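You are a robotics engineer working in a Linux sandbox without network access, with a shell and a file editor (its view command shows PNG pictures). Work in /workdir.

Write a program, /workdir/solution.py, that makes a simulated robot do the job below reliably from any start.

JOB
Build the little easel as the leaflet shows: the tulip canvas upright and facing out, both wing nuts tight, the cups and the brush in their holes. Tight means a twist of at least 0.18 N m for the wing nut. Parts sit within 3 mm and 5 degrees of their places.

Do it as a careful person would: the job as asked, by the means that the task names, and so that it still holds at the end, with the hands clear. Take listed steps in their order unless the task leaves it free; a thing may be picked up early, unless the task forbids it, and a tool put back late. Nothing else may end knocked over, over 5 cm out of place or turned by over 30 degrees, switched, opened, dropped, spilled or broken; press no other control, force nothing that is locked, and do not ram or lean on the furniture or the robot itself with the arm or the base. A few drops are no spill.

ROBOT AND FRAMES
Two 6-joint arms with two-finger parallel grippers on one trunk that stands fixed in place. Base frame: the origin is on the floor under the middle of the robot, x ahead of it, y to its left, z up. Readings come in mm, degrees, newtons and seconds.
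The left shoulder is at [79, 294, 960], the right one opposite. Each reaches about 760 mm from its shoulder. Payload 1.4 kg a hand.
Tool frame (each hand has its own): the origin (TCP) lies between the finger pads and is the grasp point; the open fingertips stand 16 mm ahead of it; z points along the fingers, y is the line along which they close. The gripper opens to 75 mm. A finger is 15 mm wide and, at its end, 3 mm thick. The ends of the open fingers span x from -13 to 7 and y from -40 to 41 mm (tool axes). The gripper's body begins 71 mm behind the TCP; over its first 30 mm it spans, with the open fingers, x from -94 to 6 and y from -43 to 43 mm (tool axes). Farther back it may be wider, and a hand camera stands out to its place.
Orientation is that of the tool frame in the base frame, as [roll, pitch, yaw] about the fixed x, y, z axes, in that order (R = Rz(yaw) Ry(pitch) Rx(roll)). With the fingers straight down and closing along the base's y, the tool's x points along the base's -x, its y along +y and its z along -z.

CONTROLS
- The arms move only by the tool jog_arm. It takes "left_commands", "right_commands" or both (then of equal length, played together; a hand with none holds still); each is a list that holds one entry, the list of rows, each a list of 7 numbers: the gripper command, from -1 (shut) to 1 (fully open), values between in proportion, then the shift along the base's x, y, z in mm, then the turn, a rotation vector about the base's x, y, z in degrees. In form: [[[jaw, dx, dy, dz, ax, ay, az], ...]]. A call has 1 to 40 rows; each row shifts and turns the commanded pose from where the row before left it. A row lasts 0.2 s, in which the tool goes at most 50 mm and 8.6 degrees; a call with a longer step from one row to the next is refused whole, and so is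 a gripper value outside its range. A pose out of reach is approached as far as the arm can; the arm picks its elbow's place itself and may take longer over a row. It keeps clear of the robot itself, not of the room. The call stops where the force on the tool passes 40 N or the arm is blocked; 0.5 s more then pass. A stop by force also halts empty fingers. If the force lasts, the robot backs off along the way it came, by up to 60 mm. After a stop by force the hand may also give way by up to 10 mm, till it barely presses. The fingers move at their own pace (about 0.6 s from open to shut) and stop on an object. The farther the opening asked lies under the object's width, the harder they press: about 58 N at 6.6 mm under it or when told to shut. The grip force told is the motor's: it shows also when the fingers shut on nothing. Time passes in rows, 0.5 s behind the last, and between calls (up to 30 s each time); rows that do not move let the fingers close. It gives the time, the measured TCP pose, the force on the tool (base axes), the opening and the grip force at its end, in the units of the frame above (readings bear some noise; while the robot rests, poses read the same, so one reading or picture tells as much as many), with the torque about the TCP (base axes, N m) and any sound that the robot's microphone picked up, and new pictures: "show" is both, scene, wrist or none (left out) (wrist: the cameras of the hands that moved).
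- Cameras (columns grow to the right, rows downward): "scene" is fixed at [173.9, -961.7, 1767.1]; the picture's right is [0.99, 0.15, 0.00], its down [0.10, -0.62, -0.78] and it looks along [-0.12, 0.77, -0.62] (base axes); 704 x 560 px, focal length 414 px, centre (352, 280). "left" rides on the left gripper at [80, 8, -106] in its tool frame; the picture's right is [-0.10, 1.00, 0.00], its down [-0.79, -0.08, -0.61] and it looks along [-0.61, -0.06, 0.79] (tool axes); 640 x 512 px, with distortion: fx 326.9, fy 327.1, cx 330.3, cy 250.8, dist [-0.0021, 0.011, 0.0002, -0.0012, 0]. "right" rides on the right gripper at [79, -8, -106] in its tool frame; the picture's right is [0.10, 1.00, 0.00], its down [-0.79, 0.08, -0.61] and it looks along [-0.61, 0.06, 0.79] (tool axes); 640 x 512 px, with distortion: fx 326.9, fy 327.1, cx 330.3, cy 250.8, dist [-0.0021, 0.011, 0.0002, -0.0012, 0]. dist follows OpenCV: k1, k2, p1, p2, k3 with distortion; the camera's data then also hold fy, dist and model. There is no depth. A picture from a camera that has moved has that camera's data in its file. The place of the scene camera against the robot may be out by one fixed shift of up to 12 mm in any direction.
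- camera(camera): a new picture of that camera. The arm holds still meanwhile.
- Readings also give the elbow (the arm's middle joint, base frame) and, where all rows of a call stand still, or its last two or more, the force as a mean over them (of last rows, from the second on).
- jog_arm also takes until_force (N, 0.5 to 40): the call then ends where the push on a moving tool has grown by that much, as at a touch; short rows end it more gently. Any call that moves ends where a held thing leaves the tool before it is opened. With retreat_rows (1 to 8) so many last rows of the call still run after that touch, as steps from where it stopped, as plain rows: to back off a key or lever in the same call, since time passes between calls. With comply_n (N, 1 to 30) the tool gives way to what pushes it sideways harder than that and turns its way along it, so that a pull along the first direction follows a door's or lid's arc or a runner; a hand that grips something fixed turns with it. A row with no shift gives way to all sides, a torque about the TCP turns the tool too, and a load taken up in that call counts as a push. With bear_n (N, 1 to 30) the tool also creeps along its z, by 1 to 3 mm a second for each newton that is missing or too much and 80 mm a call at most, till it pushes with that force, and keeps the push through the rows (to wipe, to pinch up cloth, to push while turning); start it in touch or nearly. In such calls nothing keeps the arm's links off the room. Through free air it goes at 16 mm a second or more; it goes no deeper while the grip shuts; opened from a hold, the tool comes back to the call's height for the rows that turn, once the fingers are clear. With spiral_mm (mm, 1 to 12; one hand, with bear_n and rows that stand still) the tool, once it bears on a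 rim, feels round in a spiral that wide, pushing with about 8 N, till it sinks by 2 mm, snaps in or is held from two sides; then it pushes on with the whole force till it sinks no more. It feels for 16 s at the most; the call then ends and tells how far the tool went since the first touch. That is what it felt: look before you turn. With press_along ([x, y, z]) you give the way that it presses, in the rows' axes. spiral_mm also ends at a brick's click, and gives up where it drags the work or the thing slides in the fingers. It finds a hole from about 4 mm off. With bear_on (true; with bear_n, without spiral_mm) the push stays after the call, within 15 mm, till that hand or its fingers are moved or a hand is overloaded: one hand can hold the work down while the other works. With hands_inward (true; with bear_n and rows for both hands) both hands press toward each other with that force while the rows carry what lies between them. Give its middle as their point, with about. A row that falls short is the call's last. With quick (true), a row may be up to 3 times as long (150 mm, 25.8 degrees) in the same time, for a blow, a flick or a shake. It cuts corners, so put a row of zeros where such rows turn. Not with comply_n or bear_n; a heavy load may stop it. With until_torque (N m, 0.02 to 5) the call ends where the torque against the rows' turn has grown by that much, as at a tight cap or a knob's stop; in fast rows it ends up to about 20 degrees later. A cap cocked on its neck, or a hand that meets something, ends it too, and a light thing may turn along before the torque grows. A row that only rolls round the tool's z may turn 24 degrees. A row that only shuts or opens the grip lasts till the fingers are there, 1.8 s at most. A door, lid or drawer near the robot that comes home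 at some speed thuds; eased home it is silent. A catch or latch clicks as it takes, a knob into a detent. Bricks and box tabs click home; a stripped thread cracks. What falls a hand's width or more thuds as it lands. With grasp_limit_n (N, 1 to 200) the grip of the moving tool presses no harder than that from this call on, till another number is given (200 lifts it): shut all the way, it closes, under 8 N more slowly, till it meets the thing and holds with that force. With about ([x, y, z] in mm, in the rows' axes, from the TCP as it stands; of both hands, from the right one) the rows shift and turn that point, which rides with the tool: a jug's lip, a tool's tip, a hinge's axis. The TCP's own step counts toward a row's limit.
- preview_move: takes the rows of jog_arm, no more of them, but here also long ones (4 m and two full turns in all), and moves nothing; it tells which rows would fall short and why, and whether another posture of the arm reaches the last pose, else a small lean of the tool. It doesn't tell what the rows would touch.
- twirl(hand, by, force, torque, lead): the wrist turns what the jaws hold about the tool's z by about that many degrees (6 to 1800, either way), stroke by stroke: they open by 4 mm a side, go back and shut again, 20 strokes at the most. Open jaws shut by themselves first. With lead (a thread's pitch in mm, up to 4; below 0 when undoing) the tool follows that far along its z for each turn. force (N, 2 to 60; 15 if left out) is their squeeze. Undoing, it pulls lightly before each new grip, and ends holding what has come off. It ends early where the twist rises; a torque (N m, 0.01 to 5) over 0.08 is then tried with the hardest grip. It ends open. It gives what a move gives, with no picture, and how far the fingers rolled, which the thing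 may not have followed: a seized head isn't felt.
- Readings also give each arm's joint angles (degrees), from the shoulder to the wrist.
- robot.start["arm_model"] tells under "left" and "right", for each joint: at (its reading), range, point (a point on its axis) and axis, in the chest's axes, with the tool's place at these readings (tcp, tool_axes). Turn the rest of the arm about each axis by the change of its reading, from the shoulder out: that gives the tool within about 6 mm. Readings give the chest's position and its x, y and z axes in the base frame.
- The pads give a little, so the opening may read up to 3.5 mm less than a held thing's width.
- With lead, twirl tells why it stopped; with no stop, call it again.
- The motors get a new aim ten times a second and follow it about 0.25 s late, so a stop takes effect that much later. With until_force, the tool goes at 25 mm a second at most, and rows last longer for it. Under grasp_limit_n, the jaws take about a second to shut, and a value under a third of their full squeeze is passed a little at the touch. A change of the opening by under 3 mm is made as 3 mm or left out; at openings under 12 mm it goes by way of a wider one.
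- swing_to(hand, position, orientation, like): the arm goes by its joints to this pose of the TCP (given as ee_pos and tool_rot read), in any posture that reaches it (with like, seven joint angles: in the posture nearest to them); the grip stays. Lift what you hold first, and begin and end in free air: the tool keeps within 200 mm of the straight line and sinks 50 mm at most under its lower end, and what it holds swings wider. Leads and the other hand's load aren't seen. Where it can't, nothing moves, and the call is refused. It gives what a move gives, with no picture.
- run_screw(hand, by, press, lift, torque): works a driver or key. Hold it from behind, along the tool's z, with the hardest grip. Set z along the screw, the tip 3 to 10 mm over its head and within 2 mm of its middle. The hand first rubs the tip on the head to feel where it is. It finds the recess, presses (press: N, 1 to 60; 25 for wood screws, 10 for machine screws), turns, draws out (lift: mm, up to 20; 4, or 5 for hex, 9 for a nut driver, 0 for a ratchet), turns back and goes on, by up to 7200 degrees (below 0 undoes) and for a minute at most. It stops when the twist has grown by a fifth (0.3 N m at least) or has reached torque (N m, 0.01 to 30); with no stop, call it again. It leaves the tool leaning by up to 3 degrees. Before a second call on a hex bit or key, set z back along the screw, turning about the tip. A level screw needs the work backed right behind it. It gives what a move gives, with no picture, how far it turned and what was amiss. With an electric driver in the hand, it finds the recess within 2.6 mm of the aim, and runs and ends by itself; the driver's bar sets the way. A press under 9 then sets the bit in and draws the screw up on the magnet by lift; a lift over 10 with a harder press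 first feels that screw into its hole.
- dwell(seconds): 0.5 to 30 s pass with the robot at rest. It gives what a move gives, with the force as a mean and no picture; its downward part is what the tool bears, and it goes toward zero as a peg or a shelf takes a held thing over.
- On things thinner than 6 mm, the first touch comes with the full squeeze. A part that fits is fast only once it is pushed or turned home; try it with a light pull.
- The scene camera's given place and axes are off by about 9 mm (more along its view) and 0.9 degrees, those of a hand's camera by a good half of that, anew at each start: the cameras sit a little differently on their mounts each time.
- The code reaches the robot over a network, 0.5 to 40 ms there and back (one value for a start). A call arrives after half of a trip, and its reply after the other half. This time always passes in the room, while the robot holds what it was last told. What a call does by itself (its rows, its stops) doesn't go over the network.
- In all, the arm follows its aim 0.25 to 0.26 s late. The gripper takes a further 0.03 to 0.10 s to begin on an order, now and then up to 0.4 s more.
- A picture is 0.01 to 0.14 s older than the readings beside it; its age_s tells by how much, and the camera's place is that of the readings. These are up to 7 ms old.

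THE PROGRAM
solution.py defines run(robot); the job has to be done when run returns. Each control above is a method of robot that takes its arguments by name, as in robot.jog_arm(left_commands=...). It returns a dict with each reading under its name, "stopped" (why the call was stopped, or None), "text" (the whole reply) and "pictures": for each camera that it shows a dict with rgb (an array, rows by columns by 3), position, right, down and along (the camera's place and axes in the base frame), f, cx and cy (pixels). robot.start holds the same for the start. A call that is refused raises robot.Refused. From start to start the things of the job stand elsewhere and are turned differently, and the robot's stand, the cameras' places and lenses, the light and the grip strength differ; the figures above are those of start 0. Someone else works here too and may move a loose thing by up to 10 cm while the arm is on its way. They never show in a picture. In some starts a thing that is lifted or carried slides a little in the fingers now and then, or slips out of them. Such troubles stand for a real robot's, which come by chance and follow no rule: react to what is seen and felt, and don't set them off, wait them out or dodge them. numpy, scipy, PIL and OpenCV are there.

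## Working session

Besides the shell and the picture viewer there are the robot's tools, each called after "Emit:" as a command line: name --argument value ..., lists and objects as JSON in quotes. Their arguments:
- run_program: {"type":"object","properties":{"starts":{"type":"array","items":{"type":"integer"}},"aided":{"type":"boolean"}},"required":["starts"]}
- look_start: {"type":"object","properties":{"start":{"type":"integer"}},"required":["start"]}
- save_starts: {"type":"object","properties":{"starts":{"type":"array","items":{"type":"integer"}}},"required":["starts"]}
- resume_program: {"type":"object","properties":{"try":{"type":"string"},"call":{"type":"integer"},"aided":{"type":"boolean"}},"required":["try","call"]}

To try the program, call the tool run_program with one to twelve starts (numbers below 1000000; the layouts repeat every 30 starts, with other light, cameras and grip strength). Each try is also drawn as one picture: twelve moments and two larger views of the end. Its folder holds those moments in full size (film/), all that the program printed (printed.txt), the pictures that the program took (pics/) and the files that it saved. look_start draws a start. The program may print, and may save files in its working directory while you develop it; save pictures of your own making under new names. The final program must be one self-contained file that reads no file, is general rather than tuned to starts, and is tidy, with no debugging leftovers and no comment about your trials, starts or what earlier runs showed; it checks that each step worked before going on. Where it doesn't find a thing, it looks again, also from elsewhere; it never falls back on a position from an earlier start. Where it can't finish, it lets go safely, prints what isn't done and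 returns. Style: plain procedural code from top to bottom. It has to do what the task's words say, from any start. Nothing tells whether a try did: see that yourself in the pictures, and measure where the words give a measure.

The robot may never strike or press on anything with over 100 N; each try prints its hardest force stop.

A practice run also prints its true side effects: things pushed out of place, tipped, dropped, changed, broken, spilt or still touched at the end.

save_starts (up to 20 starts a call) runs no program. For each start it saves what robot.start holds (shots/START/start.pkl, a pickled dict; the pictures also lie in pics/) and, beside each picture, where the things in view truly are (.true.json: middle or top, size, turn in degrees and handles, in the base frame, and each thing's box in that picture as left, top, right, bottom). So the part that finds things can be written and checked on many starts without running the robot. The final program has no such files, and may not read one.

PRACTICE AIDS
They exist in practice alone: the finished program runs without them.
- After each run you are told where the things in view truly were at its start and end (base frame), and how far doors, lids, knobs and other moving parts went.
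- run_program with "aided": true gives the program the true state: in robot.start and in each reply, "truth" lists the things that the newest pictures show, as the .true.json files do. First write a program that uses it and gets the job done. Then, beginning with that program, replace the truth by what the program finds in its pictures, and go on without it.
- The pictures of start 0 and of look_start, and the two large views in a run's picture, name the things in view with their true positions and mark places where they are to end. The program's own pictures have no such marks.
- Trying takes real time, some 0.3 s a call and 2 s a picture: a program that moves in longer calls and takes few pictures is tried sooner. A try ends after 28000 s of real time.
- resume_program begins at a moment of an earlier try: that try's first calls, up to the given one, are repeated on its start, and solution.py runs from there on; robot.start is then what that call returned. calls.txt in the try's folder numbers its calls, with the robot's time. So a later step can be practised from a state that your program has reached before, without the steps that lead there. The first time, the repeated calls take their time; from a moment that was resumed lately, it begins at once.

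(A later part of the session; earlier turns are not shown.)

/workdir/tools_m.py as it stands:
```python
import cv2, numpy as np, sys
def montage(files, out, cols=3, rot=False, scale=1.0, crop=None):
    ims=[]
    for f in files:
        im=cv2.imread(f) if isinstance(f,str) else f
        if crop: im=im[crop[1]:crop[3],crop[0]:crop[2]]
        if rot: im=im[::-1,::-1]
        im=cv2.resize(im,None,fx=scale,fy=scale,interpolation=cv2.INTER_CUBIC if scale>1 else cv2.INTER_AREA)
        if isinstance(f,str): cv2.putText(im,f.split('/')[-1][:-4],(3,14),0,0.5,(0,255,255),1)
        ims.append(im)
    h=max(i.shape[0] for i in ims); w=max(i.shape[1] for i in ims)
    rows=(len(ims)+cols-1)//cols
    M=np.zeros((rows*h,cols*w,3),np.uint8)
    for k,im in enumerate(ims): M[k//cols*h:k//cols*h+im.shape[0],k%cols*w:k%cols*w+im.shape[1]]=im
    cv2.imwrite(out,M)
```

```bash
mkdir -p /workdir/src; cd /workdir; cat > src/kin.py <<'EOF'
import numpy as np, cv2, json, pickle
from scipy.spatial.transform import Rotation as Rot

DOWN = np.diag([-1.0, 1.0, -1.0])
SIDE = {'left': 1.0, 'right': -1.0}
Q_LOW = np.array([-148.0, -88.0, 2.0, -88.0, 2.0, -118.0])
Q_HIGH = np.array([173.0, 118.0, 175.0, 88.0, 178.0, 118.0])


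def rot(v):
    return cv2.Rodrigues(np.radians(np.asarray(v, float)))[0]


def rotvec(R):
    return Rot.from_matrix(R).as_rotvec(degrees=True)


def rx(a):
    return rot([a, 0, 0])


def ry(a):
    return rot([0, a, 0])


def rz(a):
    return rot([0, 0, a])


def frame(p=(0, 0, 0), R=None):
    T = np.eye(4)
    T[:3, 3] = p
    if R is not None:
        T[:3, :3] = R
    return T


def inv(T):
    return frame(-T[:3, :3].T @ T[:3, 3], T[:3, :3].T)


def apply(T, P):
    return np.asarray(P, float) @ T[:3, :3].T + T[:3, 3]


def forward(hand, q):
    s = SIDE[hand]
    R = rz(-s * q[0])
    p = np.array([60, 300 * s, 960.0]) + R @ [20, 0, 0]
    R = R @ ry(q[1])
    p = p + R @ [0, 0, 264]
    R = R @ ry(q[2] - 90)
    p = p + R @ [245, 0, 60]
    R = R @ ry(q[3] - 90)
    p = p + R @ [0, 0, -74]
    R = R @ rx(s * (q[4] - 90)) @ rz(s * q[5])
    return frame(p + R @ [-44, 0, -166.3], R @ DOWN)


def joints(hand, T):
    s = SIDE[hand]
    w = apply(T, [-44, 0, -166.3]) - [60, 300 * s, 960]
    head = np.degrees(np.arctan2(w[1], w[0]))
    M = rz(-head) @ T[:3, :3] @ DOWN
    pitch = np.arctan2(M[0, 2], M[2, 2])
    side = np.degrees(np.arcsin(np.clip(-M[1, 2], -1, 1)))
    roll = np.degrees(np.arctan2(M[1, 0], M[1, 1]))
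    r = np.hypot(w[0], w[1]) - 20 + 74 * np.sin(pitch)
    z = w[2] + 74 * np.cos(pitch)
    d = np.hypot(r, z)
    fore = np.hypot(245, 60)
    c = (d * d - 264 ** 2 - fore ** 2) / (2 * 264 * fore)
    bend = np.arccos(np.clip(c, -1, 1))
    q2 = np.degrees(np.arctan2(r, z) - np.arctan2(fore * np.sin(bend), 264 + fore * np.cos(bend)))
    q3 = np.degrees(bend + np.arctan2(60, 245))
    q = np.array([-s * head, q2, q3, np.degrees(pitch) + 180 - q2 - q3, 90 + s * side, s * roll])
    slack = min((q - Q_LOW).min(), (Q_HIGH - q).min(), (500 - d) * 0.5)
    return q, slack
EOF
cat > src/dev0.py <<'EOF'
S={}
def pose(h):
    r=S['r']; return frame(r[h+'_ee_pos'], Rot.from_euler('xyz', r[h+'_tool_rot'], degrees=True).as_matrix())
def log(*a):
    print(*a,file=S['log']); S['log'].flush()
def jog(h,rows,**k):
    S['r']=S['robot'].jog_arm(**{h+'_commands':[[[float(x) for x in r] for r in rows]]},**k)
    if S['r']['stopped'] or 'reach' in S['r']['text']: log('!!',S['r']['stopped'],[l for l in S['r']['text'].split('\n') if 'reach' in l])
    return S['r']
def travel(h,T,jaw=1):
    T0=pose(h); q0,_=joints(h,T0); q1,sl=joints(h,T)
    if sl<0: log('unreachable',T[:3,3],q1.round(0),sl); return False
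    n=int(max(np.abs(q1-q0).max()/6,np.linalg.norm(T[:3,3]-T0[:3,3])/30))+1
    while True:
        Ts=[T0]+[forward(h,q0+(q1-q0)*(i+1)/n) for i in range(n)]
        rows=[[jaw,*(b[:3,3]-a[:3,3]),*rotvec(b[:3,:3]@a[:3,:3].T)] for a,b in zip(Ts,Ts[1:])]
        if max(np.linalg.norm(r[1:4]) for r in rows)<45 and max(np.linalg.norm(r[4:]) for r in rows)<8: break
        n+=1
    for i in range(0,n,40): jog(h,rows[i:i+40])
    E=pose(h); log('travel',h,T[:3,3].round(1),'err',(E[:3,3]-T[:3,3]).round(1),rotvec(E[:3,:3]@T[:3,:3].T).round(1),q1.round(0))
    return True
def snap(c,name):
    r=S['robot'].camera(camera=c); S['r']=r
    d={k:v for k,v in r.items() if k!='pictures'}; d['pic']=r['pictures'][c]; d['cam']=c
    pickle.dump(d,open('%03d_%s.pkl'%(S['n'],name),'wb')); S['n']+=1
def begin(robot):
    S.update(robot=robot,r=robot.start,log=open('log.txt','w'),n=0)
    np.set_printoptions(suppress=True,linewidth=200)
EOF
cat > src/t1.py <<'EOF'
def run(robot):
    begin(robot)
    import time
    travel('right',frame([250,-450,980],DOWN))
    h='left'
    travel(h,frame([470,126,860],ry(-10)@DOWN))
    def rd(tag):
        r=S['r']; log(tag,r['time'],r[h+'_ee_pos'],r[h+'_tool_rot'],r[h+'_force'],r[h+'_joint angles'])
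    rd('arr'); snap(h,'arr')
    jog(h,[[1,0,0,0,0,0,0]]); rd('zero')
    jog(h,[[1,0,0,0,0,0,0]]*5); rd('zero5')
    S['r']=robot.dwell(seconds=3); rd('dwell')
    for ax in range(3):
        for sg in (1,-1):
            for i in range(6):
                row=[1,0,0,0,0,0,0]; row[1+ax]=sg*1.5
                jog(h,[row]); rd('ax%d %d'%(ax,sg))
                if i%2: snap(h,'ax%d_%d'%(ax,sg))
    R=ry(-35)@DOWN
    travel(h,frame([560,182,980],R))
    for k,fr in enumerate((0.76,0.47,0.18)):
        for y in (150,50,-50,-150)[::(-1)**k]:
            c=np.array([610+193*fr,182+y,740+265*fr])
            R=ry(-(40,35,25)[k])@DOWN
            p=c-R@np.array([40,0,55 if k<2 else 70])
            if travel(h,frame(p,R)): snap(h,'leaf')
    travel(h,frame([500,182,980],ry(-30)@DOWN))
EOF
cat src/kin.py src/dev0.py src/t1.py > solution.py
python3 -c "
exec(open('src/kin.py').read())
st=pickle.load(open('shots/0/start.pkl','rb'))
for h in SIDE:
    T=frame(st[h+'_ee_pos'], Rot.from_euler('xyz', st[h+'_tool_rot'], degrees=True).as_matrix())
    q,sl=joints(h,T);print(q.round(1),st[h+'_joint angles'],forward(h,q).round(2)[:3,3],T[:3,3])
    for i in range(5):
        q=np.random.uniform([-40,0,40,-60,30,-100],[40,60,120,80,150,100]); print(np.abs(joints(h,forward(h,q))[0]-q).max().round(5),end=' ')
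"
```

```text
[18.2 16.4 89.4 74.1 89.7 18.3] [18.2, 16.4, 0.0, 89.4, 74.1, 89.7, 18.2] [345.4 191.  964. ] [345.4 191.  964. ]
0.0 0.0 0.0 0.0 0.0 [-32.7   4.7  97.   77.9  90.7 -32.7] [-32.7, 4.8, 0.0, 97.0, 77.9, 90.8, -32.7] [ 263.3 -461.5  991.6] [ 263.3 -461.5  991.6]
0.0 0.0 0.0 0.0 0.0 
```

Emit:
run_program --starts '[2]' --aided true

```text
start 2: the program crashed; ended at 35 s after 60 calls; force stops 0; side effects: none; picture: runs/006_start2/film.png
truly, at the start (base frame, mm): easel base middle [481.0, 126.0, 753.0], turned -96.0 degrees; canvas ledge middle [424.0, -215.0, 753.0], turned 100.0 degrees; tulip canvas middle [525.0, 360.0, 790.0], turned -90.0 degrees; canvas clamp middle [466.0, 399.0, 746.0], turned -97.0 degrees; easel crossbar middle [299.0, -39.0, 746.0], turned 96.0 degrees; red paintbrush middle [515.0, -80.0, 809.0], turned -90.0 degrees; easel upright middle [350.0, 413.0, 748.0], turned 92.0 degrees; ledge peg middle [321.0, 227.0, 747.0], turned -172.0 degrees; washer middle [515.0, -135.0, 757.0], turned -90.0 degrees; dipper cup middle [302.0, -261.0, 761.0], turned 36.0 degrees; easel upright middle [247.0, 428.0, 748.0], turned 97.0 degrees; ledge peg middle [352.0, -31.0, 747.0], turned -35.0 degrees; washer middle [515.0, -180.0, 757.0], turned -90.0 degrees; wing nut middle [325.0, -195.0, 748.0], turned 15.0 degrees; wing nut middle [603.0, -105.0, 748.0], turned -168.0 degrees; leaflet middle [707.0, 182.0, 873.0], turned -91.0 degrees
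truly, at the end (base frame, mm): easel base middle [481.0, 126.0, 753.0], turned -96.0 degrees; canvas ledge middle [424.0, -215.0, 753.0], turned 100.0 degrees; tulip canvas middle [525.0, 360.0, 790.0], turned -90.0 degrees; canvas clamp middle [466.0, 399.0, 746.0], turned -97.0 degrees; easel crossbar middle [299.0, -39.0, 746.0], turned 96.0 degrees; red paintbrush middle [515.0, -80.0, 809.0], turned -90.0 degrees; easel upright middle [350.0, 413.0, 748.0], turned 92.0 degrees; ledge peg middle [321.0, 227.0, 747.0], turned -172.0 degrees; washer middle [515.0, -135.0, 757.0], turned -90.0 degrees; dipper cup middle [302.0, -261.0, 761.0], turned 36.0 degrees; easel upright middle [247.0, 428.0, 748.0], turned 97.0 degrees; ledge peg middle [352.0, -31.0, 747.0], turned -35.0 degrees; dipper cup middle [664.0, -71.0, 761.0], turned -162.0 degrees; wing nut middle [325.0, -195.0, 748.0], turned 15.0 degrees; wing nut middle [603.0, -105.0, 748.0], turned -168.0 degrees; leaflet middle [707.0, 182.0, 873.0], turned -91.0 degrees
Traceback (most recent call last):
  File "solution.py", line 126, in run
    travel(h,frame([560,182,980],R))
    ~~~~~~^^^^^^^^^^^^^^^^^^^^^^^^^^
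  File "solution.py", line 89, in travel
    T0=pose(h); q0,_=joints(h,T0); q1,sl=joints(h,T)
  File "solution.py", line 81, in pose
    r=S['r']; return frame(r[h+'_ee_pos'], Rot.from_euler('xyz', r[h+'_tool_rot'], degrees=True).as_matrix())
                           ~^^^^^^^^^^^^^
KeyError: 'left_ee_pos'
```

```bash
cd /workdir; ls runs; cat runs/006_start2/log.txt
```

```text
003_start1
004_start2
005_start2
006_start2
travel right [ 250. -450.  980.] err [2.5 1.9 0.9] [-0.2  0.1  0. ] [-33.   1. 103.  75.  90. -33.]
travel left [470. 126. 860.] err [ 0.  -0.1  2.1] [-0.2  0.2  0.2] [22. 43. 72. 56. 94. 22.]
arr 2.7 [470.0, 125.9, 862.1] [-179.8, 9.8, -179.8] [5.0, -0.6, 1.0] [22.2, 42.9, 0.0, 71.5, 56.4, 93.5, 22.1]
zero 3.5 [471.1, 125.8, 861.9] [-179.7, 9.9, -179.8] [0.1, -0.9, 0.2] [22.2, 42.9, 0.0, 71.6, 56.2, 93.5, 22.1]
zero5 5.0 [471.1, 125.8, 861.9] [-179.7, 9.9, -179.8] [1.1, -0.2, -0.1] [22.2, 42.9, 0.0, 71.6, 56.2, 93.5, 22.1]
dwell 8.5 [471.1, 125.8, 861.8] [-179.8, 9.9, -179.8] [0.5, 0.6, 1.4] [22.2, 42.9, 0.0, 71.6, 56.2, 93.5, 22.1]
ax0 1 9.2 [472.5, 125.1, 861.9] [-179.7, 10.0, -179.8] [-2.6, 1.7, -1.0] [22.2, 43.2, 0.0, 71.1, 56.3, 93.5, 22.1]
ax0 1 10.0 [473.3, 126.2, 861.2] [-179.7, 10.0, -179.6] [-5.2, 2.1, -0.7] [22.0, 43.4, 0.0, 71.0, 56.3, 93.5, 22.1]
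ax0 1 10.7 [474.7, 125.2, 862.0] [-179.7, 10.1, -179.7] [-2.0, 0.1, -0.6] [22.0, 43.6, 0.0, 70.3, 56.5, 93.5, 22.0]
ax0 1 11.4 [476.2, 124.7, 862.1] [-179.7, 10.2, -179.7] [-2.6, 0.6, -0.9] [22.0, 44.0, 0.0, 69.6, 56.8, 93.5, 22.0]
ax0 1 12.2 [478.3, 124.7, 861.2] [-179.7, 10.1, -179.7] [-2.6, 1.4, 0.0] [22.0, 44.6, 0.0, 68.9, 57.1, 93.5, 21.9]
ax0 1 12.9 [479.4, 124.4, 862.0] [-179.7, 10.2, -179.7] [-4.5, 1.2, 0.0] [21.9, 44.8, 0.0, 68.3, 57.3, 93.5, 21.9]
ax0 -1 13.7 [478.2, 124.2, 860.8] [-179.7, 10.1, -179.8] [7.3, -2.6, 1.3] [22.0, 44.7, 0.0, 68.8, 57.1, 93.5, 21.9]
ax0 -1 14.5 [476.4, 125.0, 859.1] [-179.8, 9.8, -179.8] [7.3, -3.5, -1.1] [22.0, 44.6, 0.0, 69.3, 57.0, 93.5, 21.9]
ax0 -1 15.3 [473.8, 124.6, 858.4] [-179.9, 9.6, -180.0] [8.1, -2.5, 0.7] [22.2, 44.2, 0.0, 70.1, 56.7, 93.6, 22.0]
ax0 -1 16.0 [472.3, 125.6, 857.8] [-179.9, 9.6, -179.9] [2.1, -0.2, -0.2] [22.1, 44.0, 0.0, 70.8, 56.4, 93.5, 22.0]
ax0 -1 16.7 [470.9, 126.4, 857.8] [-179.9, 9.5, -179.8] [6.3, -2.0, 0.3] [22.1, 43.5, 0.0, 71.5, 56.1, 93.5, 22.0]
ax0 -1 17.5 [469.4, 125.8, 858.5] [-179.9, 9.6, -179.9] [6.3, -1.4, 0.6] [22.3, 43.2, 0.0, 71.9, 56.0, 93.6, 22.1]
ax1 1 18.2 [469.3, 127.7, 858.3] [-179.9, 9.5, -179.7] [3.7, -1.3, 0.3] [22.0, 43.0, 0.0, 72.3, 55.9, 93.5, 22.0]
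ax1 1 18.9 [468.3, 128.8, 857.8] [-179.9, 9.5, -179.8] [2.3, -0.8, 0.4] [22.0, 42.7, 0.0, 72.9, 55.5, 93.5, 21.9]
ax1 1 19.7 [468.2, 129.5, 858.7] [-179.9, 9.6, -179.8] [4.4, -2.1, -0.3] [21.9, 42.5, 0.0, 73.0, 55.5, 93.5, 21.8]
ax1 1 20.4 [468.6, 130.3, 858.5] [-179.9, 9.6, -179.8] [1.2, -0.8, 0.3] [21.8, 42.6, 0.0, 73.0, 55.5, 93.5, 21.7]
ax1 1 21.2 [468.7, 132.0, 858.4] [-180.0, 9.6, -179.8] [2.1, -1.5, -0.4] [21.6, 42.5, 0.0, 73.2, 55.4, 93.5, 21.5]
ax1 1 21.9 [468.9, 133.8, 858.0] [-180.0, 9.6, -179.8] [2.6, -2.3, -0.5] [21.4, 42.3, 0.0, 73.5, 55.3, 93.5, 21.3]
ax1 -1 22.7 [468.5, 132.9, 858.1] [-180.0, 9.6, -179.8] [0.5, -0.6, 0.2] [21.5, 42.4, 0.0, 73.5, 55.3, 93.5, 21.4]
ax1 -1 23.4 [469.0, 131.9, 858.5] [180.0, 9.7, -179.9] [-4.5, 2.1, -0.7] [21.6, 42.4, 0.0, 73.3, 55.3, 93.5, 21.4]
ax1 -1 24.2 [470.2, 131.1, 859.5] [-179.9, 9.9, -179.8] [-2.2, 0.2, 0.1] [21.6, 42.4, 0.0, 73.0, 55.3, 93.5, 21.5]
ax1 -1 24.9 [470.7, 129.2, 860.8] [-179.8, 10.1, -179.8] [-2.9, 1.1, 0.3] [21.8, 42.5, 0.0, 72.7, 55.5, 93.5, 21.7]
ax1 -1 25.6 [470.5, 127.8, 861.2] [-179.7, 10.1, -179.8] [-2.4, 0.4, -0.3] [22.0, 42.5, 0.0, 72.5, 55.5, 93.5, 21.9]
ax1 -1 26.4 [470.3, 125.8, 860.2] [-179.7, 10.1, -179.8] [-1.8, 1.3, -0.5] [22.2, 42.7, 0.0, 72.4, 55.5, 93.5, 22.1]
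ax2 1 27.1 [470.9, 125.2, 862.5] [-179.7, 10.1, -179.8] [4.0, -2.1, 1.0] [22.2, 42.7, 0.0, 71.8, 56.0, 93.5, 22.1]
ax2 1 27.8 [471.0, 125.4, 863.2] [-179.7, 10.0, -179.8] [-7.7, 2.9, 0.2] [22.2, 42.8, 0.0, 71.5, 56.4, 93.5, 22.1]
ax2 1 28.6 [471.0, 125.7, 863.6] [-179.7, 10.0, -179.8] [-2.0, 1.5, -0.6] [22.2, 42.8, 0.0, 71.4, 56.4, 93.5, 22.1]
ax2 1 29.3 [470.3, 125.5, 864.4] [-179.8, 9.8, -179.8] [-2.0, 0.7, -0.9] [22.2, 42.8, 0.0, 71.3, 56.8, 93.5, 22.1]
ax2 1 30.1 [470.0, 125.9, 865.3] [-179.8, 9.7, -179.8] [-0.5, -0.4, -0.7] [22.2, 42.7, 0.0, 71.1, 57.0, 93.5, 22.1]
ax2 1 30.8 [469.5, 125.7, 865.6] [-179.9, 9.7, -179.8] [3.4, -1.2, -0.3] [22.3, 42.7, 0.0, 71.1, 57.1, 93.6, 22.1]
ax2 -1 31.6 [469.7, 126.8, 865.0] [-179.9, 9.7, -179.7] [1.6, -1.4, 1.1] [22.1, 42.8, 0.0, 71.2, 57.1, 93.5, 22.1]
ax2 -1 32.3 [469.3, 126.2, 864.2] [-179.9, 9.6, -179.8] [1.5, -0.3, 0.5] [22.2, 42.7, 0.0, 71.4, 56.9, 93.6, 22.1]
ax2 -1 33.0 [468.8, 126.3, 862.7] [-179.9, 9.7, -179.8] [2.1, 0.1, 0.1] [22.2, 42.6, 0.0, 71.9, 56.5, 93.6, 22.1]
ax2 -1 33.8 [469.2, 126.0, 862.6] [-179.8, 9.7, -179.8] [0.6, 0.7, -0.5] [22.2, 42.7, 0.0, 71.8, 56.4, 93.6, 22.1]
ax2 -1 34.5 [469.3, 126.2, 862.6] [-179.8, 9.8, -179.8] [1.0, 0.0, 0.2] [22.2, 42.7, 0.0, 71.8, 56.4, 93.5, 22.1]
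ax2 -1 35.2 [468.8, 126.1, 860.7] [-179.8, 9.8, -179.8] [1.4, -0.6, 0.8] [22.2, 42.6, 0.0, 72.4, 55.9, 93.6, 22.1]
```

```bash
cd /workdir; python3 - <<'EOF'
import re
s=open('src/dev0.py').read()
s=s.replace("r=S['robot'].camera(camera=c); S['r']=r\n    d={k:v for k,v in r.items() if k!='pictures'}; d['pic']","r=S['robot'].camera(camera=c)\n    d={k:v for k,v in S['r'].items() if k!='pictures'}; d['truth']=r.get('truth'); d['pic']")
open('src/dev0.py','w').write(s)
EOF
cat > src/t1.py <<'EOF'
def aim(h,c,R,d,off=(25,0)):
    T=frame(np.array(c,float)-R@np.array([off[0],off[1],d]),R)
    if T[2,3]<775: log('low',T[:3,3]); return False
    return travel(h,T)
def run(robot):
    begin(robot)
    travel('right',frame([250,-450,980],DOWN))
    h='left'
    R=ry(-35)@DOWN
    travel(h,frame([560,182,980],R))
    for k,fr in enumerate((0.76,0.47,0.18)):
        for y in (150,50,-50,-150)[::(-1)**k]:
            c=np.array([610+193*fr,182+y,740+265*fr])
            R=ry(-(42,35,25)[k])@DOWN
            p=c-R@np.array([40,0,50 if k<2 else 65])
            if travel(h,frame(p,R)): snap(h,'leaf')
    travel(h,frame([500,182,980],ry(-30)@DOWN))
    for name,c in (('base',[481,126,766]),('peg',[321,227,747]),('up1',[350,340,748]),('up2',[350,480,748]),('clamp',[466,399,746]),('canvas',[525,360,835])):
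        for yaw,pitch in ((0,0),(-70,0),(0,30),(70,20)):
            d={'base':150,'clamp':125,'canvas':70}.get(name,50)
            R=rz(yaw)@ry(-pitch)@DOWN
            if name=='up1' or name=='up2': d=60
            cc=np.array(c,float)
            T=frame(cc-R@np.array([25,0,d]),R)
            if joints(h,T)[1]<0: continue
            travel(h,frame([*T[:2,3],max(T[2,3],890)],R))
            if aim(h,c,R,d): snap(h,name)
            travel(h,frame([*T[:2,3],max(T[2,3],890)],R))
    travel(h,frame([250,450,980],DOWN))
    h='right'
    for name,c in (('ledge',[424,-215,766]),('nut',[325,-195,748]),('cup',[302,-261,782]),('bar',[299,-39,746]),('rack',[515,-160,757]),('brush',[515,-80,874])):
        for yaw,pitch in ((0,0),(70,0),(0,30),(-60,20)):
            d={'ledge':90,'bar':70,'rack':60,'brush':50}.get(name,55)
            R=rz(yaw)@ry(-pitch)@DOWN
            cc=np.array(c,float)
            T=frame(cc-R@np.array([25,0,d]),R)
            if joints(h,T)[1]<0 or (name=='rack' and yaw>0): continue
            travel(h,frame([*T[:2,3],max(T[2,3],905)],R))
            if aim(h,c,R,d): snap(h,name)
            travel(h,frame([*T[:2,3],max(T[2,3],905)],R))
EOF
cat src/kin.py src/dev0.py src/t1.py > solution.py
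```

```text
(no output)
```

Emit:
run_program --starts '[2]' --aided true

```text
start 2: the program ran to its end; ended at 205 s after 160 calls; force stops 0; side effects: none; picture: runs/007_start2/film.png
truly, at the start (base frame, mm): easel base middle [481.0, 126.0, 753.0], turned -96.0 degrees; canvas ledge middle [424.0, -215.0, 753.0], turned 100.0 degrees; tulip canvas middle [525.0, 360.0, 790.0], turned -90.0 degrees; canvas clamp middle [466.0, 399.0, 746.0], turned -97.0 degrees; easel crossbar middle [299.0, -39.0, 746.0], turned 96.0 degrees; red paintbrush middle [515.0, -80.0, 809.0], turned -90.0 degrees; easel upright middle [350.0, 413.0, 748.0], turned 92.0 degrees; ledge peg middle [321.0, 227.0, 747.0], turned -172.0 degrees; washer middle [515.0, -135.0, 757.0], turned -90.0 degrees; dipper cup middle [302.0, -261.0, 761.0], turned 36.0 degrees; easel upright middle [247.0, 428.0, 748.0], turned 97.0 degrees; ledge peg middle [352.0, -31.0, 747.0], turned -35.0 degrees; washer middle [515.0, -180.0, 757.0], turned -90.0 degrees; wing nut middle [325.0, -195.0, 748.0], turned 15.0 degrees; wing nut middle [603.0, -105.0, 748.0], turned -168.0 degrees; leaflet middle [707.0, 182.0, 873.0], turned -91.0 degrees
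truly, at the end (base frame, mm): easel base middle [481.0, 126.0, 753.0], turned -96.0 degrees; canvas ledge middle [424.0, -215.0, 753.0], turned 100.0 degrees; tulip canvas middle [525.0, 360.0, 790.0], turned -90.0 degrees; canvas clamp middle [466.0, 399.0, 746.0], turned -97.0 degrees; easel crossbar middle [299.0, -39.0, 746.0], turned 96.0 degrees; red paintbrush middle [515.0, -80.0, 809.0], turned -90.0 degrees; easel upright middle [350.0, 413.0, 748.0], turned 92.0 degrees; ledge peg middle [321.0, 227.0, 747.0], turned -172.0 degrees; washer middle [515.0, -135.0, 757.0], turned -90.0 degrees; dipper cup middle [302.0, -261.0, 761.0], turned 36.0 degrees; easel upright middle [247.0, 428.0, 748.0], turned 97.0 degrees; dipper cup middle [664.0, -71.0, 761.0], turned -162.0 degrees; wing nut middle [603.0, -105.0, 748.0], turned -168.0 degrees; leaflet middle [707.0, 182.0, 873.0], turned -91.0 degrees
```

```bash
cd /workdir; ls runs/007_start2; grep -v ^travel runs/007_start2/log.txt
```

```text
000_base.pkl
001_base.pkl
002_peg.pkl
003_peg.pkl
004_peg.pkl
005_peg.pkl
006_up1.pkl
007_up1.pkl
008_up1.pkl
009_up1.pkl
010_up2.pkl
011_up2.pkl
012_up2.pkl
013_up2.pkl
014_clamp.pkl
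015_clamp.pkl
016_clamp.pkl
017_clamp.pkl
018_canvas.pkl
019_canvas.pkl
020_ledge.pkl
021_ledge.pkl
022_ledge.pkl
023_ledge.pkl
024_nut.pkl
025_nut.pkl
026_nut.pkl
027_nut.pkl
028_cup.pkl
029_cup.pkl
030_cup.pkl
031_cup.pkl
032_bar.pkl
033_bar.pkl
034_bar.pkl
035_bar.pkl
036_rack.pkl
037_rack.pkl
038_brush.pkl
calls.txt
film
film.png
log.txt
pics
printed.txt
solution.py
unreachable [ 752.9492627   332.         1005.32246553] [-3. 65. 14. 59. 88. -2.] -50.83851232062801
unreachable [ 752.9492627   232.         1005.32246553] [ 6. 65. 14. 59. 94.  5.] -52.246089030896655
unreachable [ 752.9492627   132.         1005.32246553] [ 15.  66.  14.  59. 100.  11.] -61.33156466956177
unreachable [ 752.9492627    32.         1005.32246553] [ 24.  67.  14.  60. 106.  18.] -77.51501156616536
unreachable [704.79725995  32.         928.45065967] [ 25.  72.  14.  62. 104.  21.] -57.49339829925566
unreachable [704.79725995 132.         928.45065967] [16. 71. 14. 62. 99. 13.] -40.10411749541521
unreachable [704.79725995 232.         928.45065967] [ 7. 70. 14. 61. 94.  5.] -30.278925645057996
unreachable [704.79725995 332.         928.45065967] [-3. 70. 14. 61. 88. -3.] -28.75233171041168
unreachable [653.52212447 332.         863.51473663] [-3. 75. 14. 67. 89. -3.] -15.769770285859977
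unreachable [653.52212447 232.         863.51473663] [ 7. 75. 14. 67. 93.  6.] -17.383529427870485
unreachable [653.52212447 132.         863.51473663] [17. 75. 14. 67. 97. 15.] -27.74419192469452
unreachable [653.52212447  32.         863.51473663] [ 25.  76.  14.  67. 100.  23.] -45.98395729076833
```

```bash
cd /workdir; cat >> tools_m.py <<'EOF'
import pickle, glob
def load(f):
    return pickle.load(open(f,'rb'))
def bgr(f):
    d=load(f); im=np.ascontiguousarray(d['pic']['rgb'][:,:,::-1]); return im
def pk(files,out,cols=3,scale=1.0,crop=None,rot=True):
    ims=[]
    for f in files:
        im=bgr(f)
        if crop: im=im[crop[1]:crop[3],crop[0]:crop[2]]
        if rot: im=im[::-1,::-1]
        im=cv2.resize(im,None,fx=scale,fy=scale,interpolation=cv2.INTER_CUBIC if scale>1 else cv2.INTER_AREA)
        cv2.putText(im,f.split('/')[-1][:-4],(3,14),0,0.5,(0,255,255),1); ims.append(im)
    montage(ims,out,cols)
EOF
python3 -c "
from tools_m import *
f=sorted(glob.glob('runs/007_start2/*.pkl'))
pk(f[2:14],'tmp/a.png',4,1.3,(150,0,520,300))
pk(f[14:28],'tmp/b.png',4,1.1,(100,0,560,300))
pk(f[28:],'tmp/c.png',4,1.3,(150,0,520,300))
"
```

```text
(no output)
```

View /workdir/tmp/a.png

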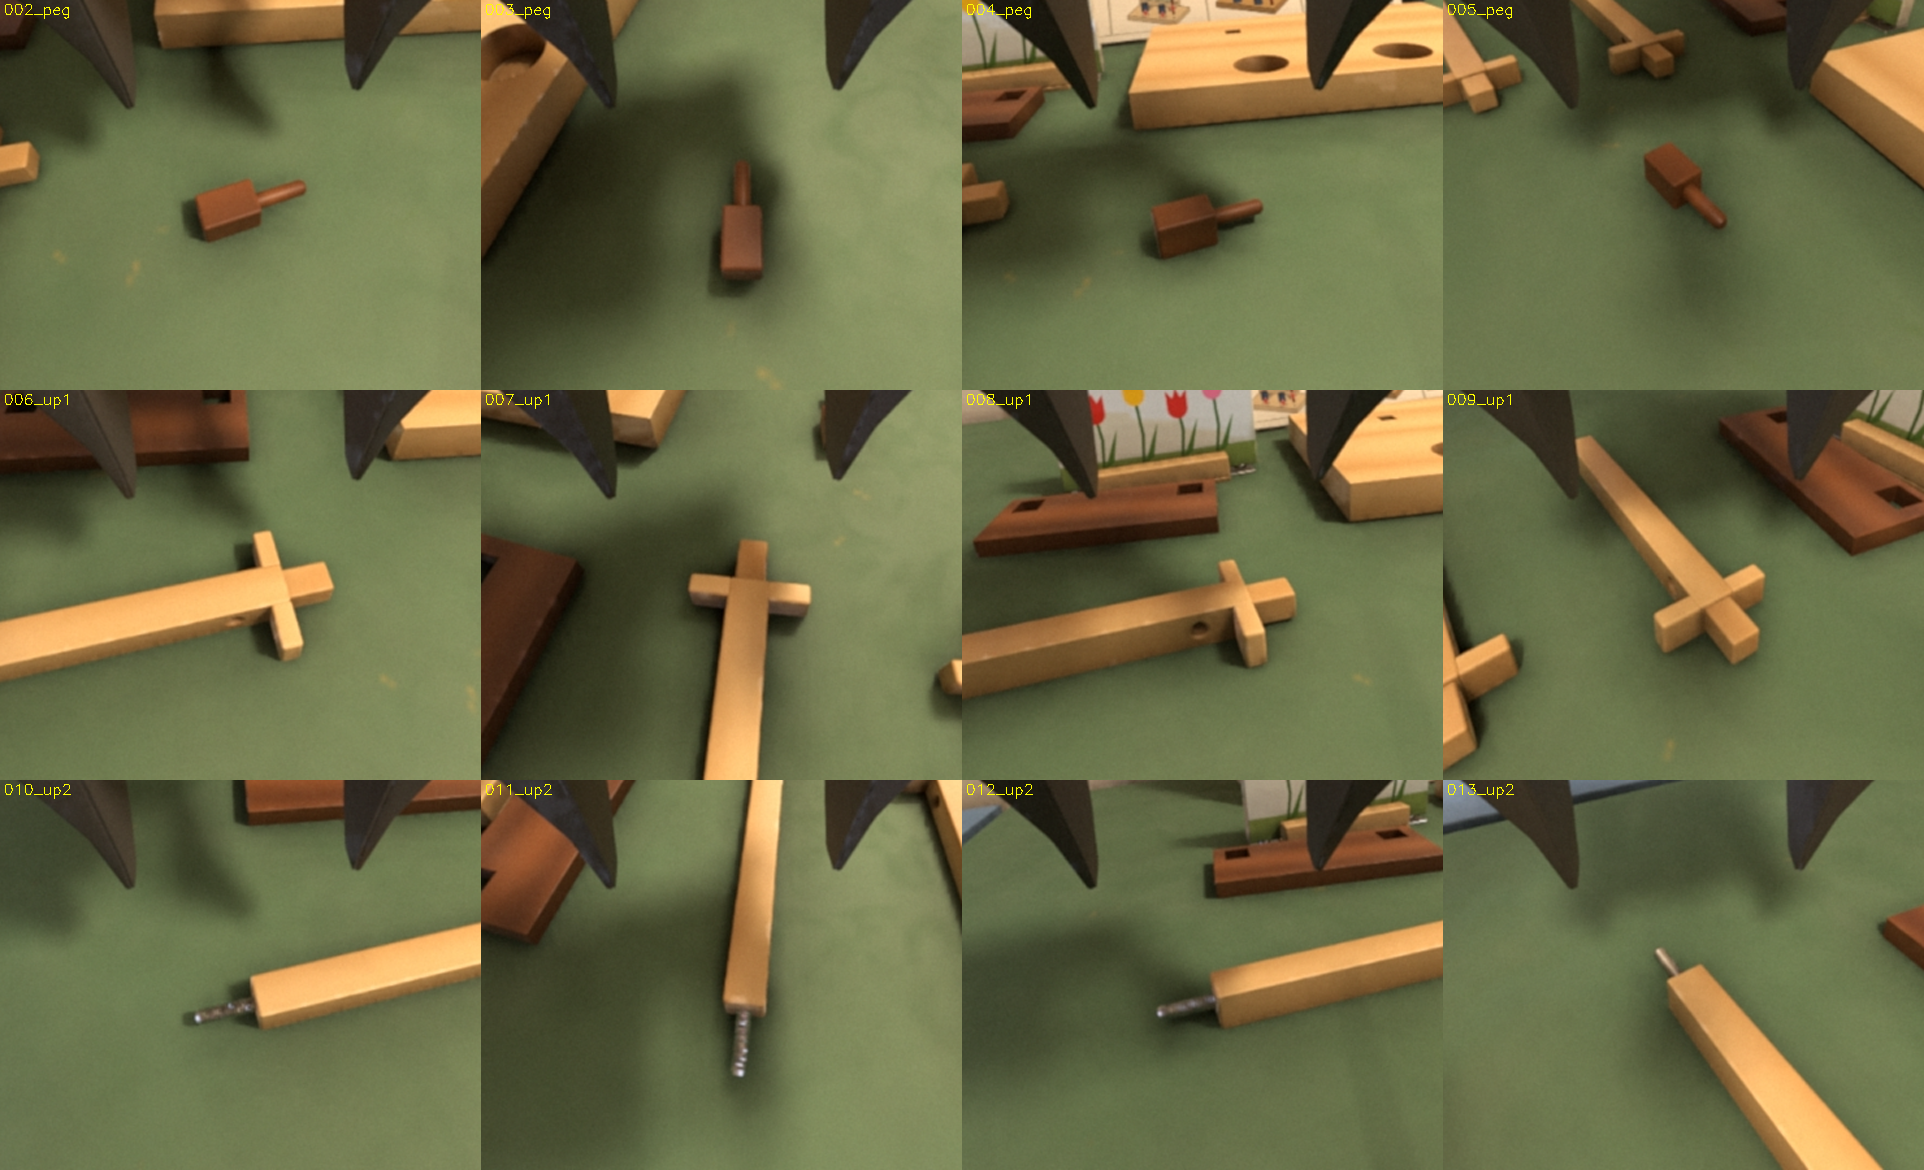

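View /workdir/tmp/b.png

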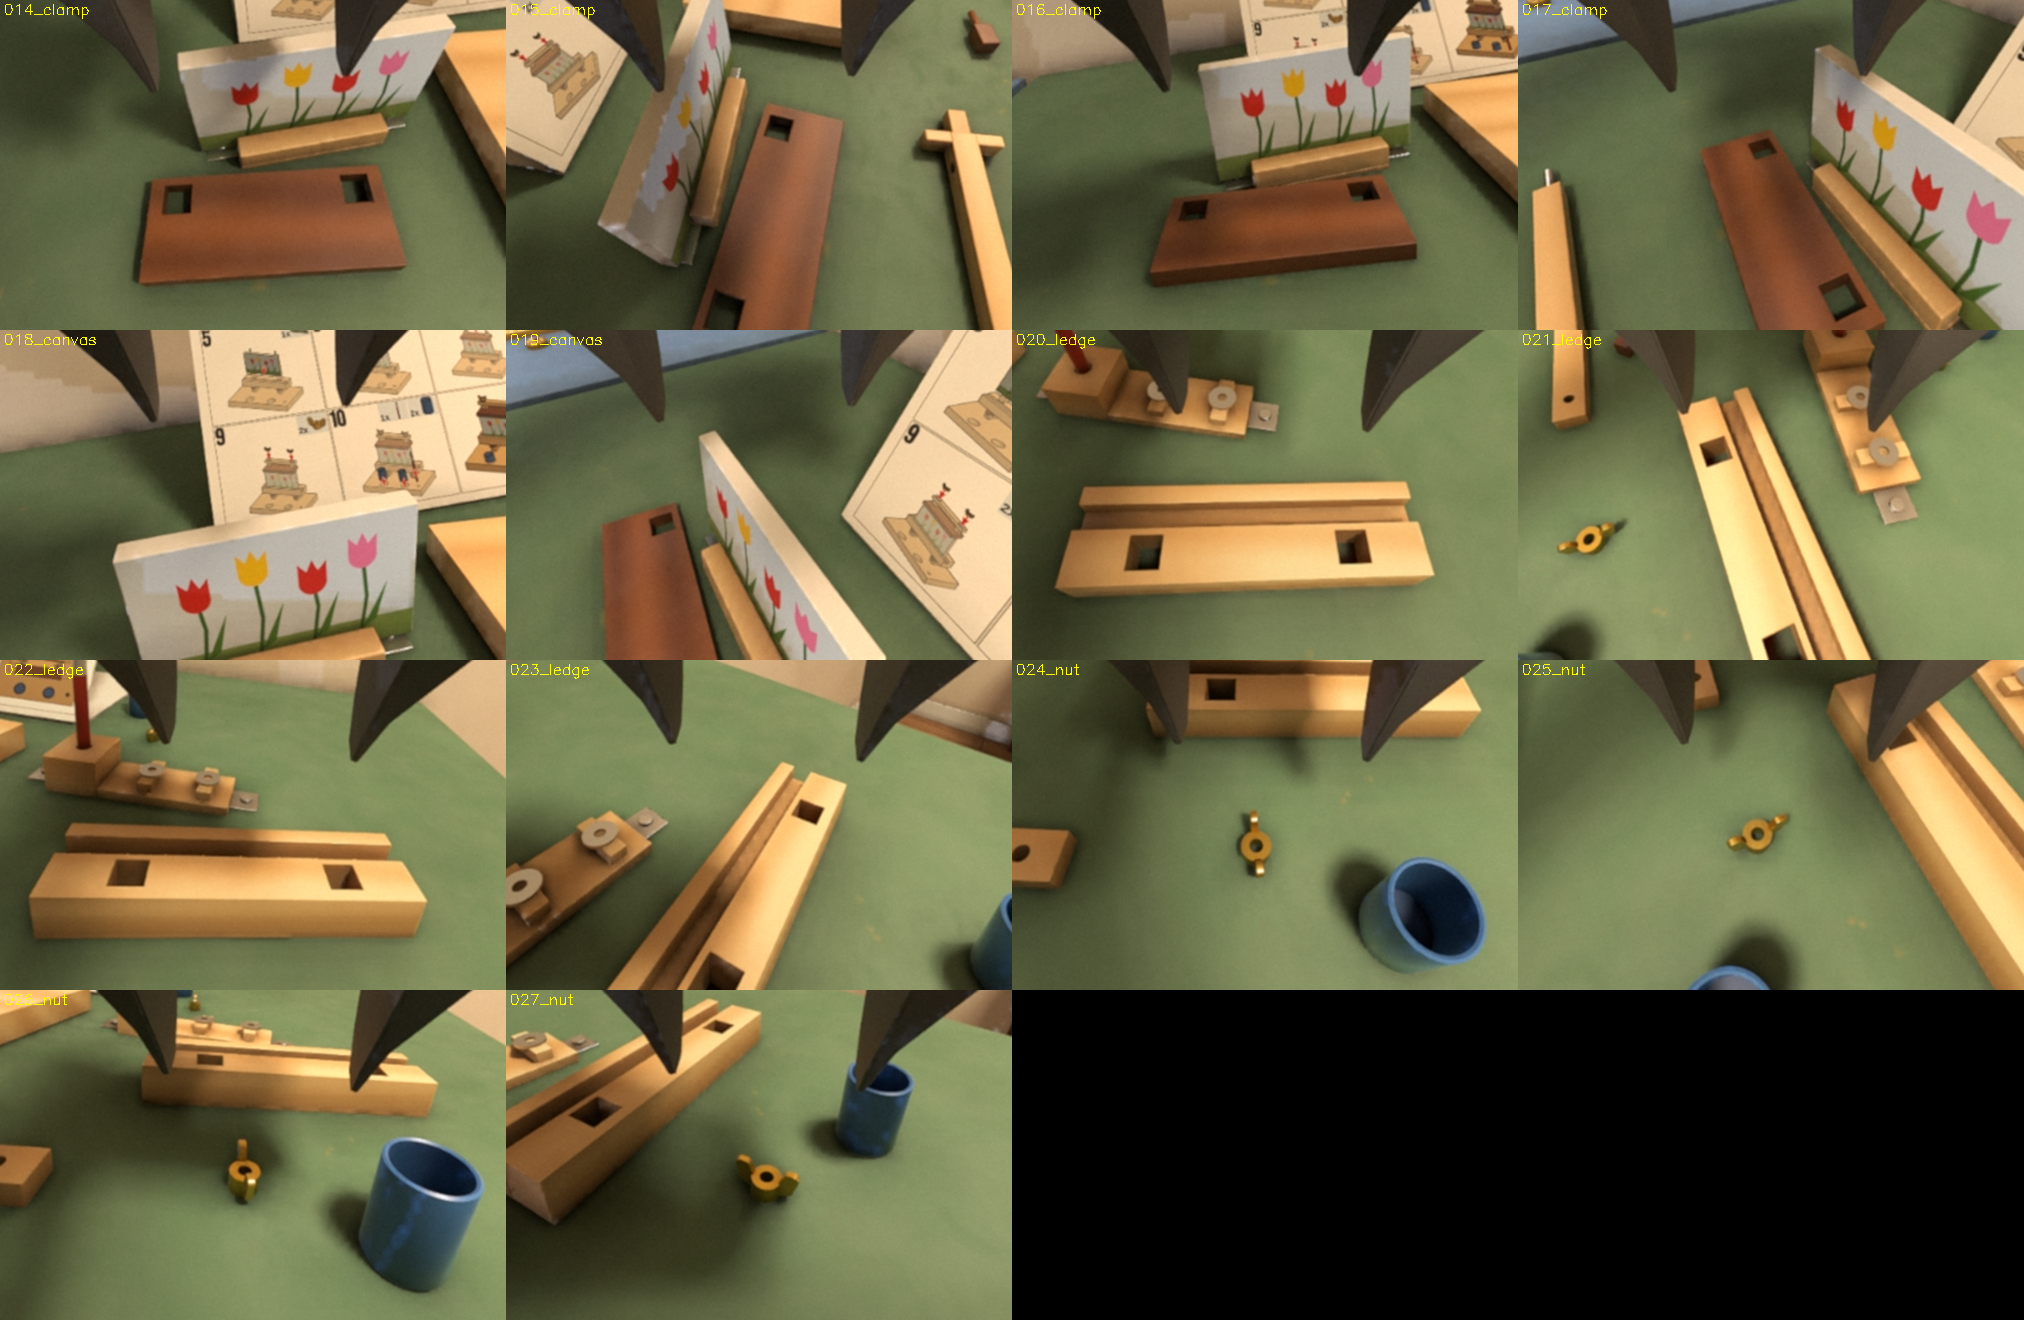

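View /workdir/tmp/c.png

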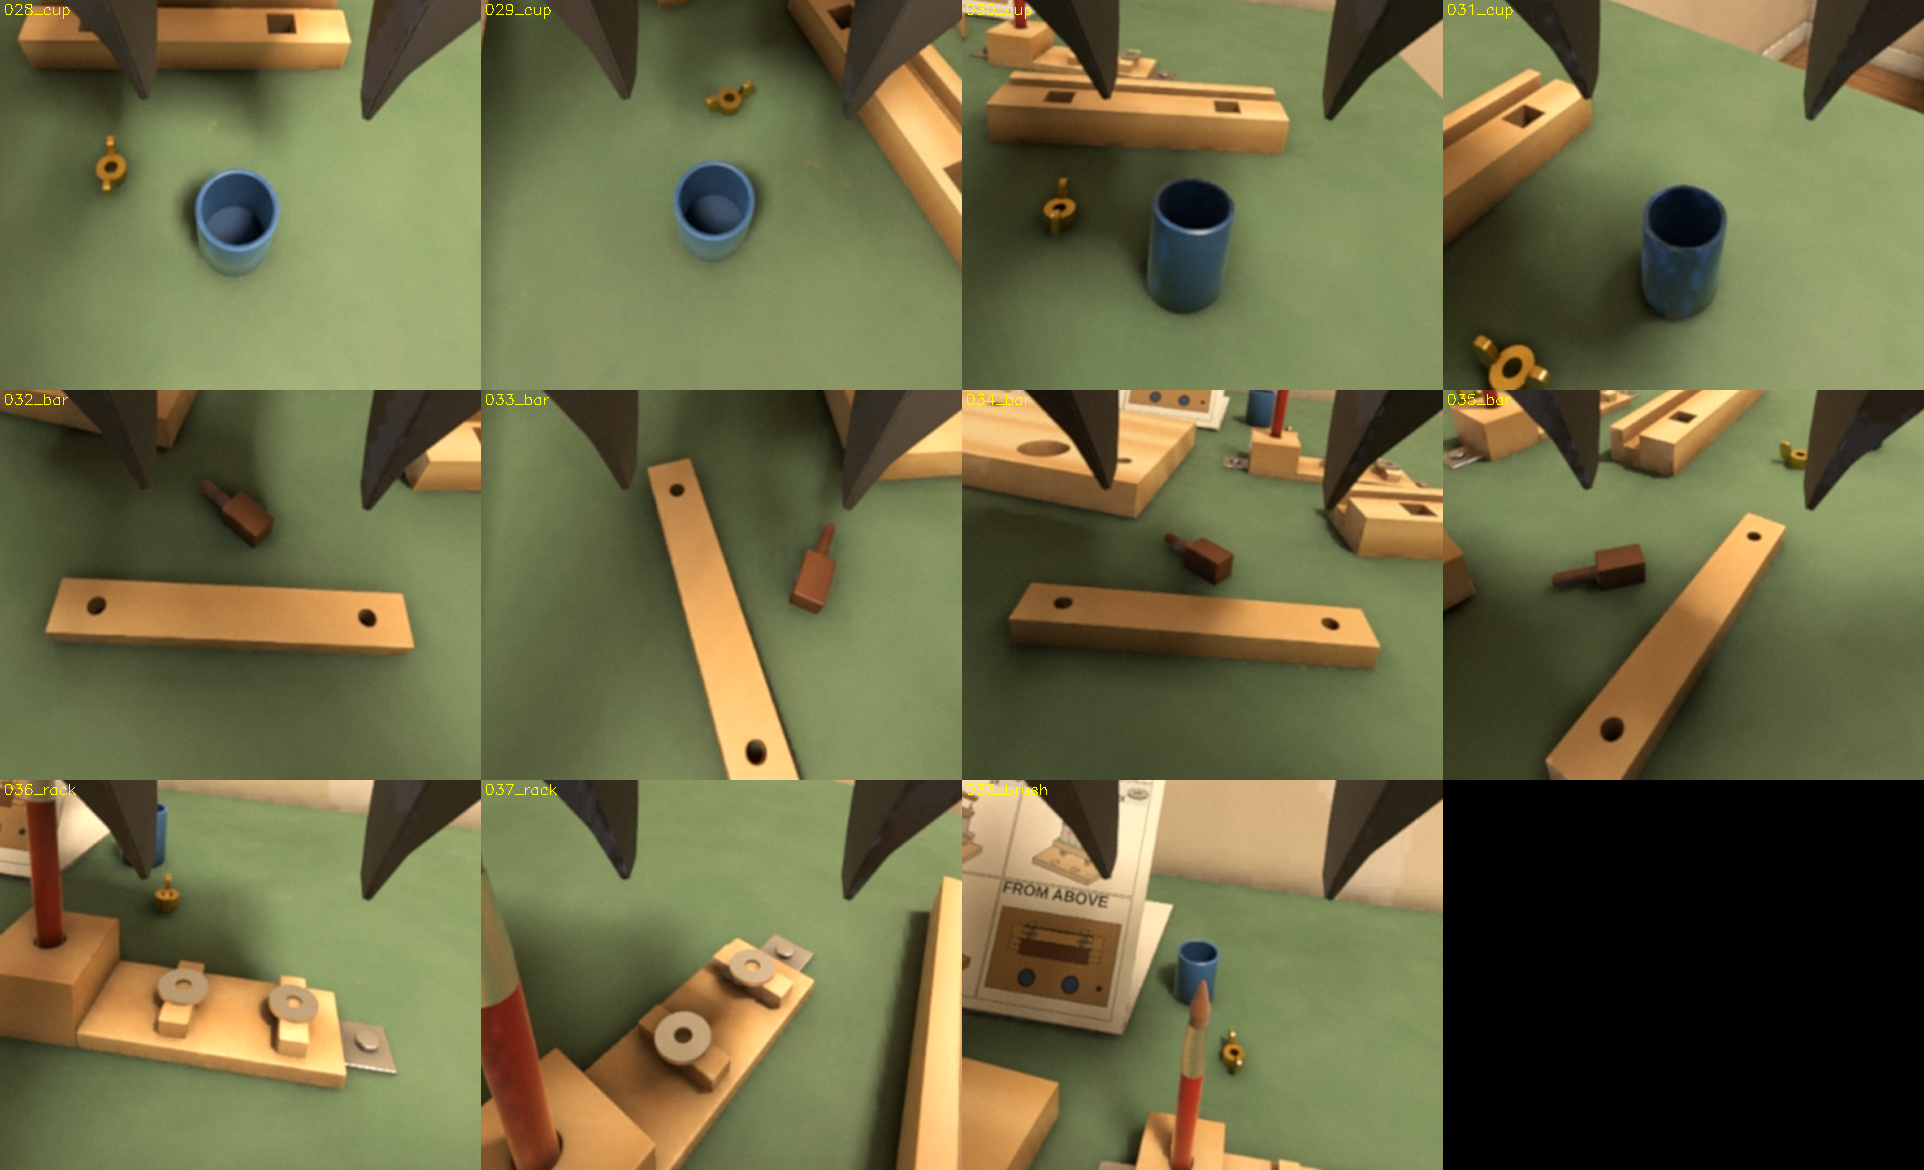

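```bash
cd /workdir
cat > src/t1.py <<'EOF'
def lookat(h,eye,target,up=(0,0,1),row=110):
    # tool pose so that the camera at eye sees target at about the given row
    best=None
    d=np.array(target,float)-eye; d/=np.linalg.norm(d)
    v=np.array([-0.25,-0.05*SIDE[h],1.0]); v/=np.linalg.norm(v)
    for roll in range(-180,180,5):
        R0=Rot.align_vectors([d],[v])[0].as_matrix()
        R=rot(d*roll)@R0
        T=frame(eye-R@[80,8*SIDE[h],-106],R)
        q,sl=joints(h,T)
        c=min(sl,15)-abs(q[5])*0.02
        if best is None or c>best[0]: best=(c,T)
    return best[1]
def run(robot):
    begin(robot)
    travel('left',frame([300,330,950],DOWN))
    for k,(jaw,R) in enumerate(((1,rz(0)@DOWN),(-1,rz(0)@DOWN),(-1,rz(90)@DOWN),(1,rz(90)@DOWN),(1,rz(135)@DOWN),(1,rz(-60)@DOWN),(1,rz(90)@ry(-80)@DOWN),(-1,rz(90)@ry(-80)@DOWN))):
        p=np.array([300,-170,880.]) if k<6 else np.array([300,-50,950.])
        travel('right',frame(p,R),jaw); jog('right',[[jaw,0,0,0,0,0,0]]*3)
        c=p+R@[-10,0,-80]
        if k==0: travel('left',lookat('left',np.array([300,140,965.]),c))
        if k==6: pass
        snap('left','grip'); snap('right','own'); 
        if k in(0,2): snap('scene','scene')
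        if k==5: travel('left',lookat('left',np.array([300,240,965.]),c))
    travel('right',frame([250,-400,950],DOWN))
    for jaw in (1,0.5,0,-0.3,-0.6,-0.8,-1):
        for h in SIDE:
            if jaw==1: travel(h,frame([250,SIDE[h]*(330 if h=='left' else 400),900],DOWN))
            jog(h,[[jaw,0,0,0,0,0,0]]*4); log(jaw,S['r'][h+'_opening']); snap(h,'jaw')
    h='left'
    c=np.array([481,126.]); a=np.radians(-96); ex=np.array([np.cos(a),np.sin(a)]); ey=np.array([-ex[1],ex[0]])
    g=c-ey*45
    R=rz(-6)@DOWN
    travel(h,frame([*g,850],R),0.9); snap(h,'base')
    travel(h,frame([*g,800],R),0.9); snap(h,'base')
    jog(h,[[0.9,0,0,-5,0,0,0]]*6,until_force=8); log(S['r']['text']); snap(h,'base')
    jog(h,[[-1,0,0,0,0,0,0]]*4); log(S['r']['text']); snap(h,'base')
    jog(h,[[-1,-6,0,0,0,0,0]]*10); log(S['r']['text']); snap(h,'base')
    jog(h,[[0.9,0,0,0,0,0,0]]*3+[[0.9,0,0,20,0,0,0]]*5); snap(h,'base')
EOF
cat src/kin.py src/dev0.py src/t1.py > solution.py
```

```text
(no output)
```

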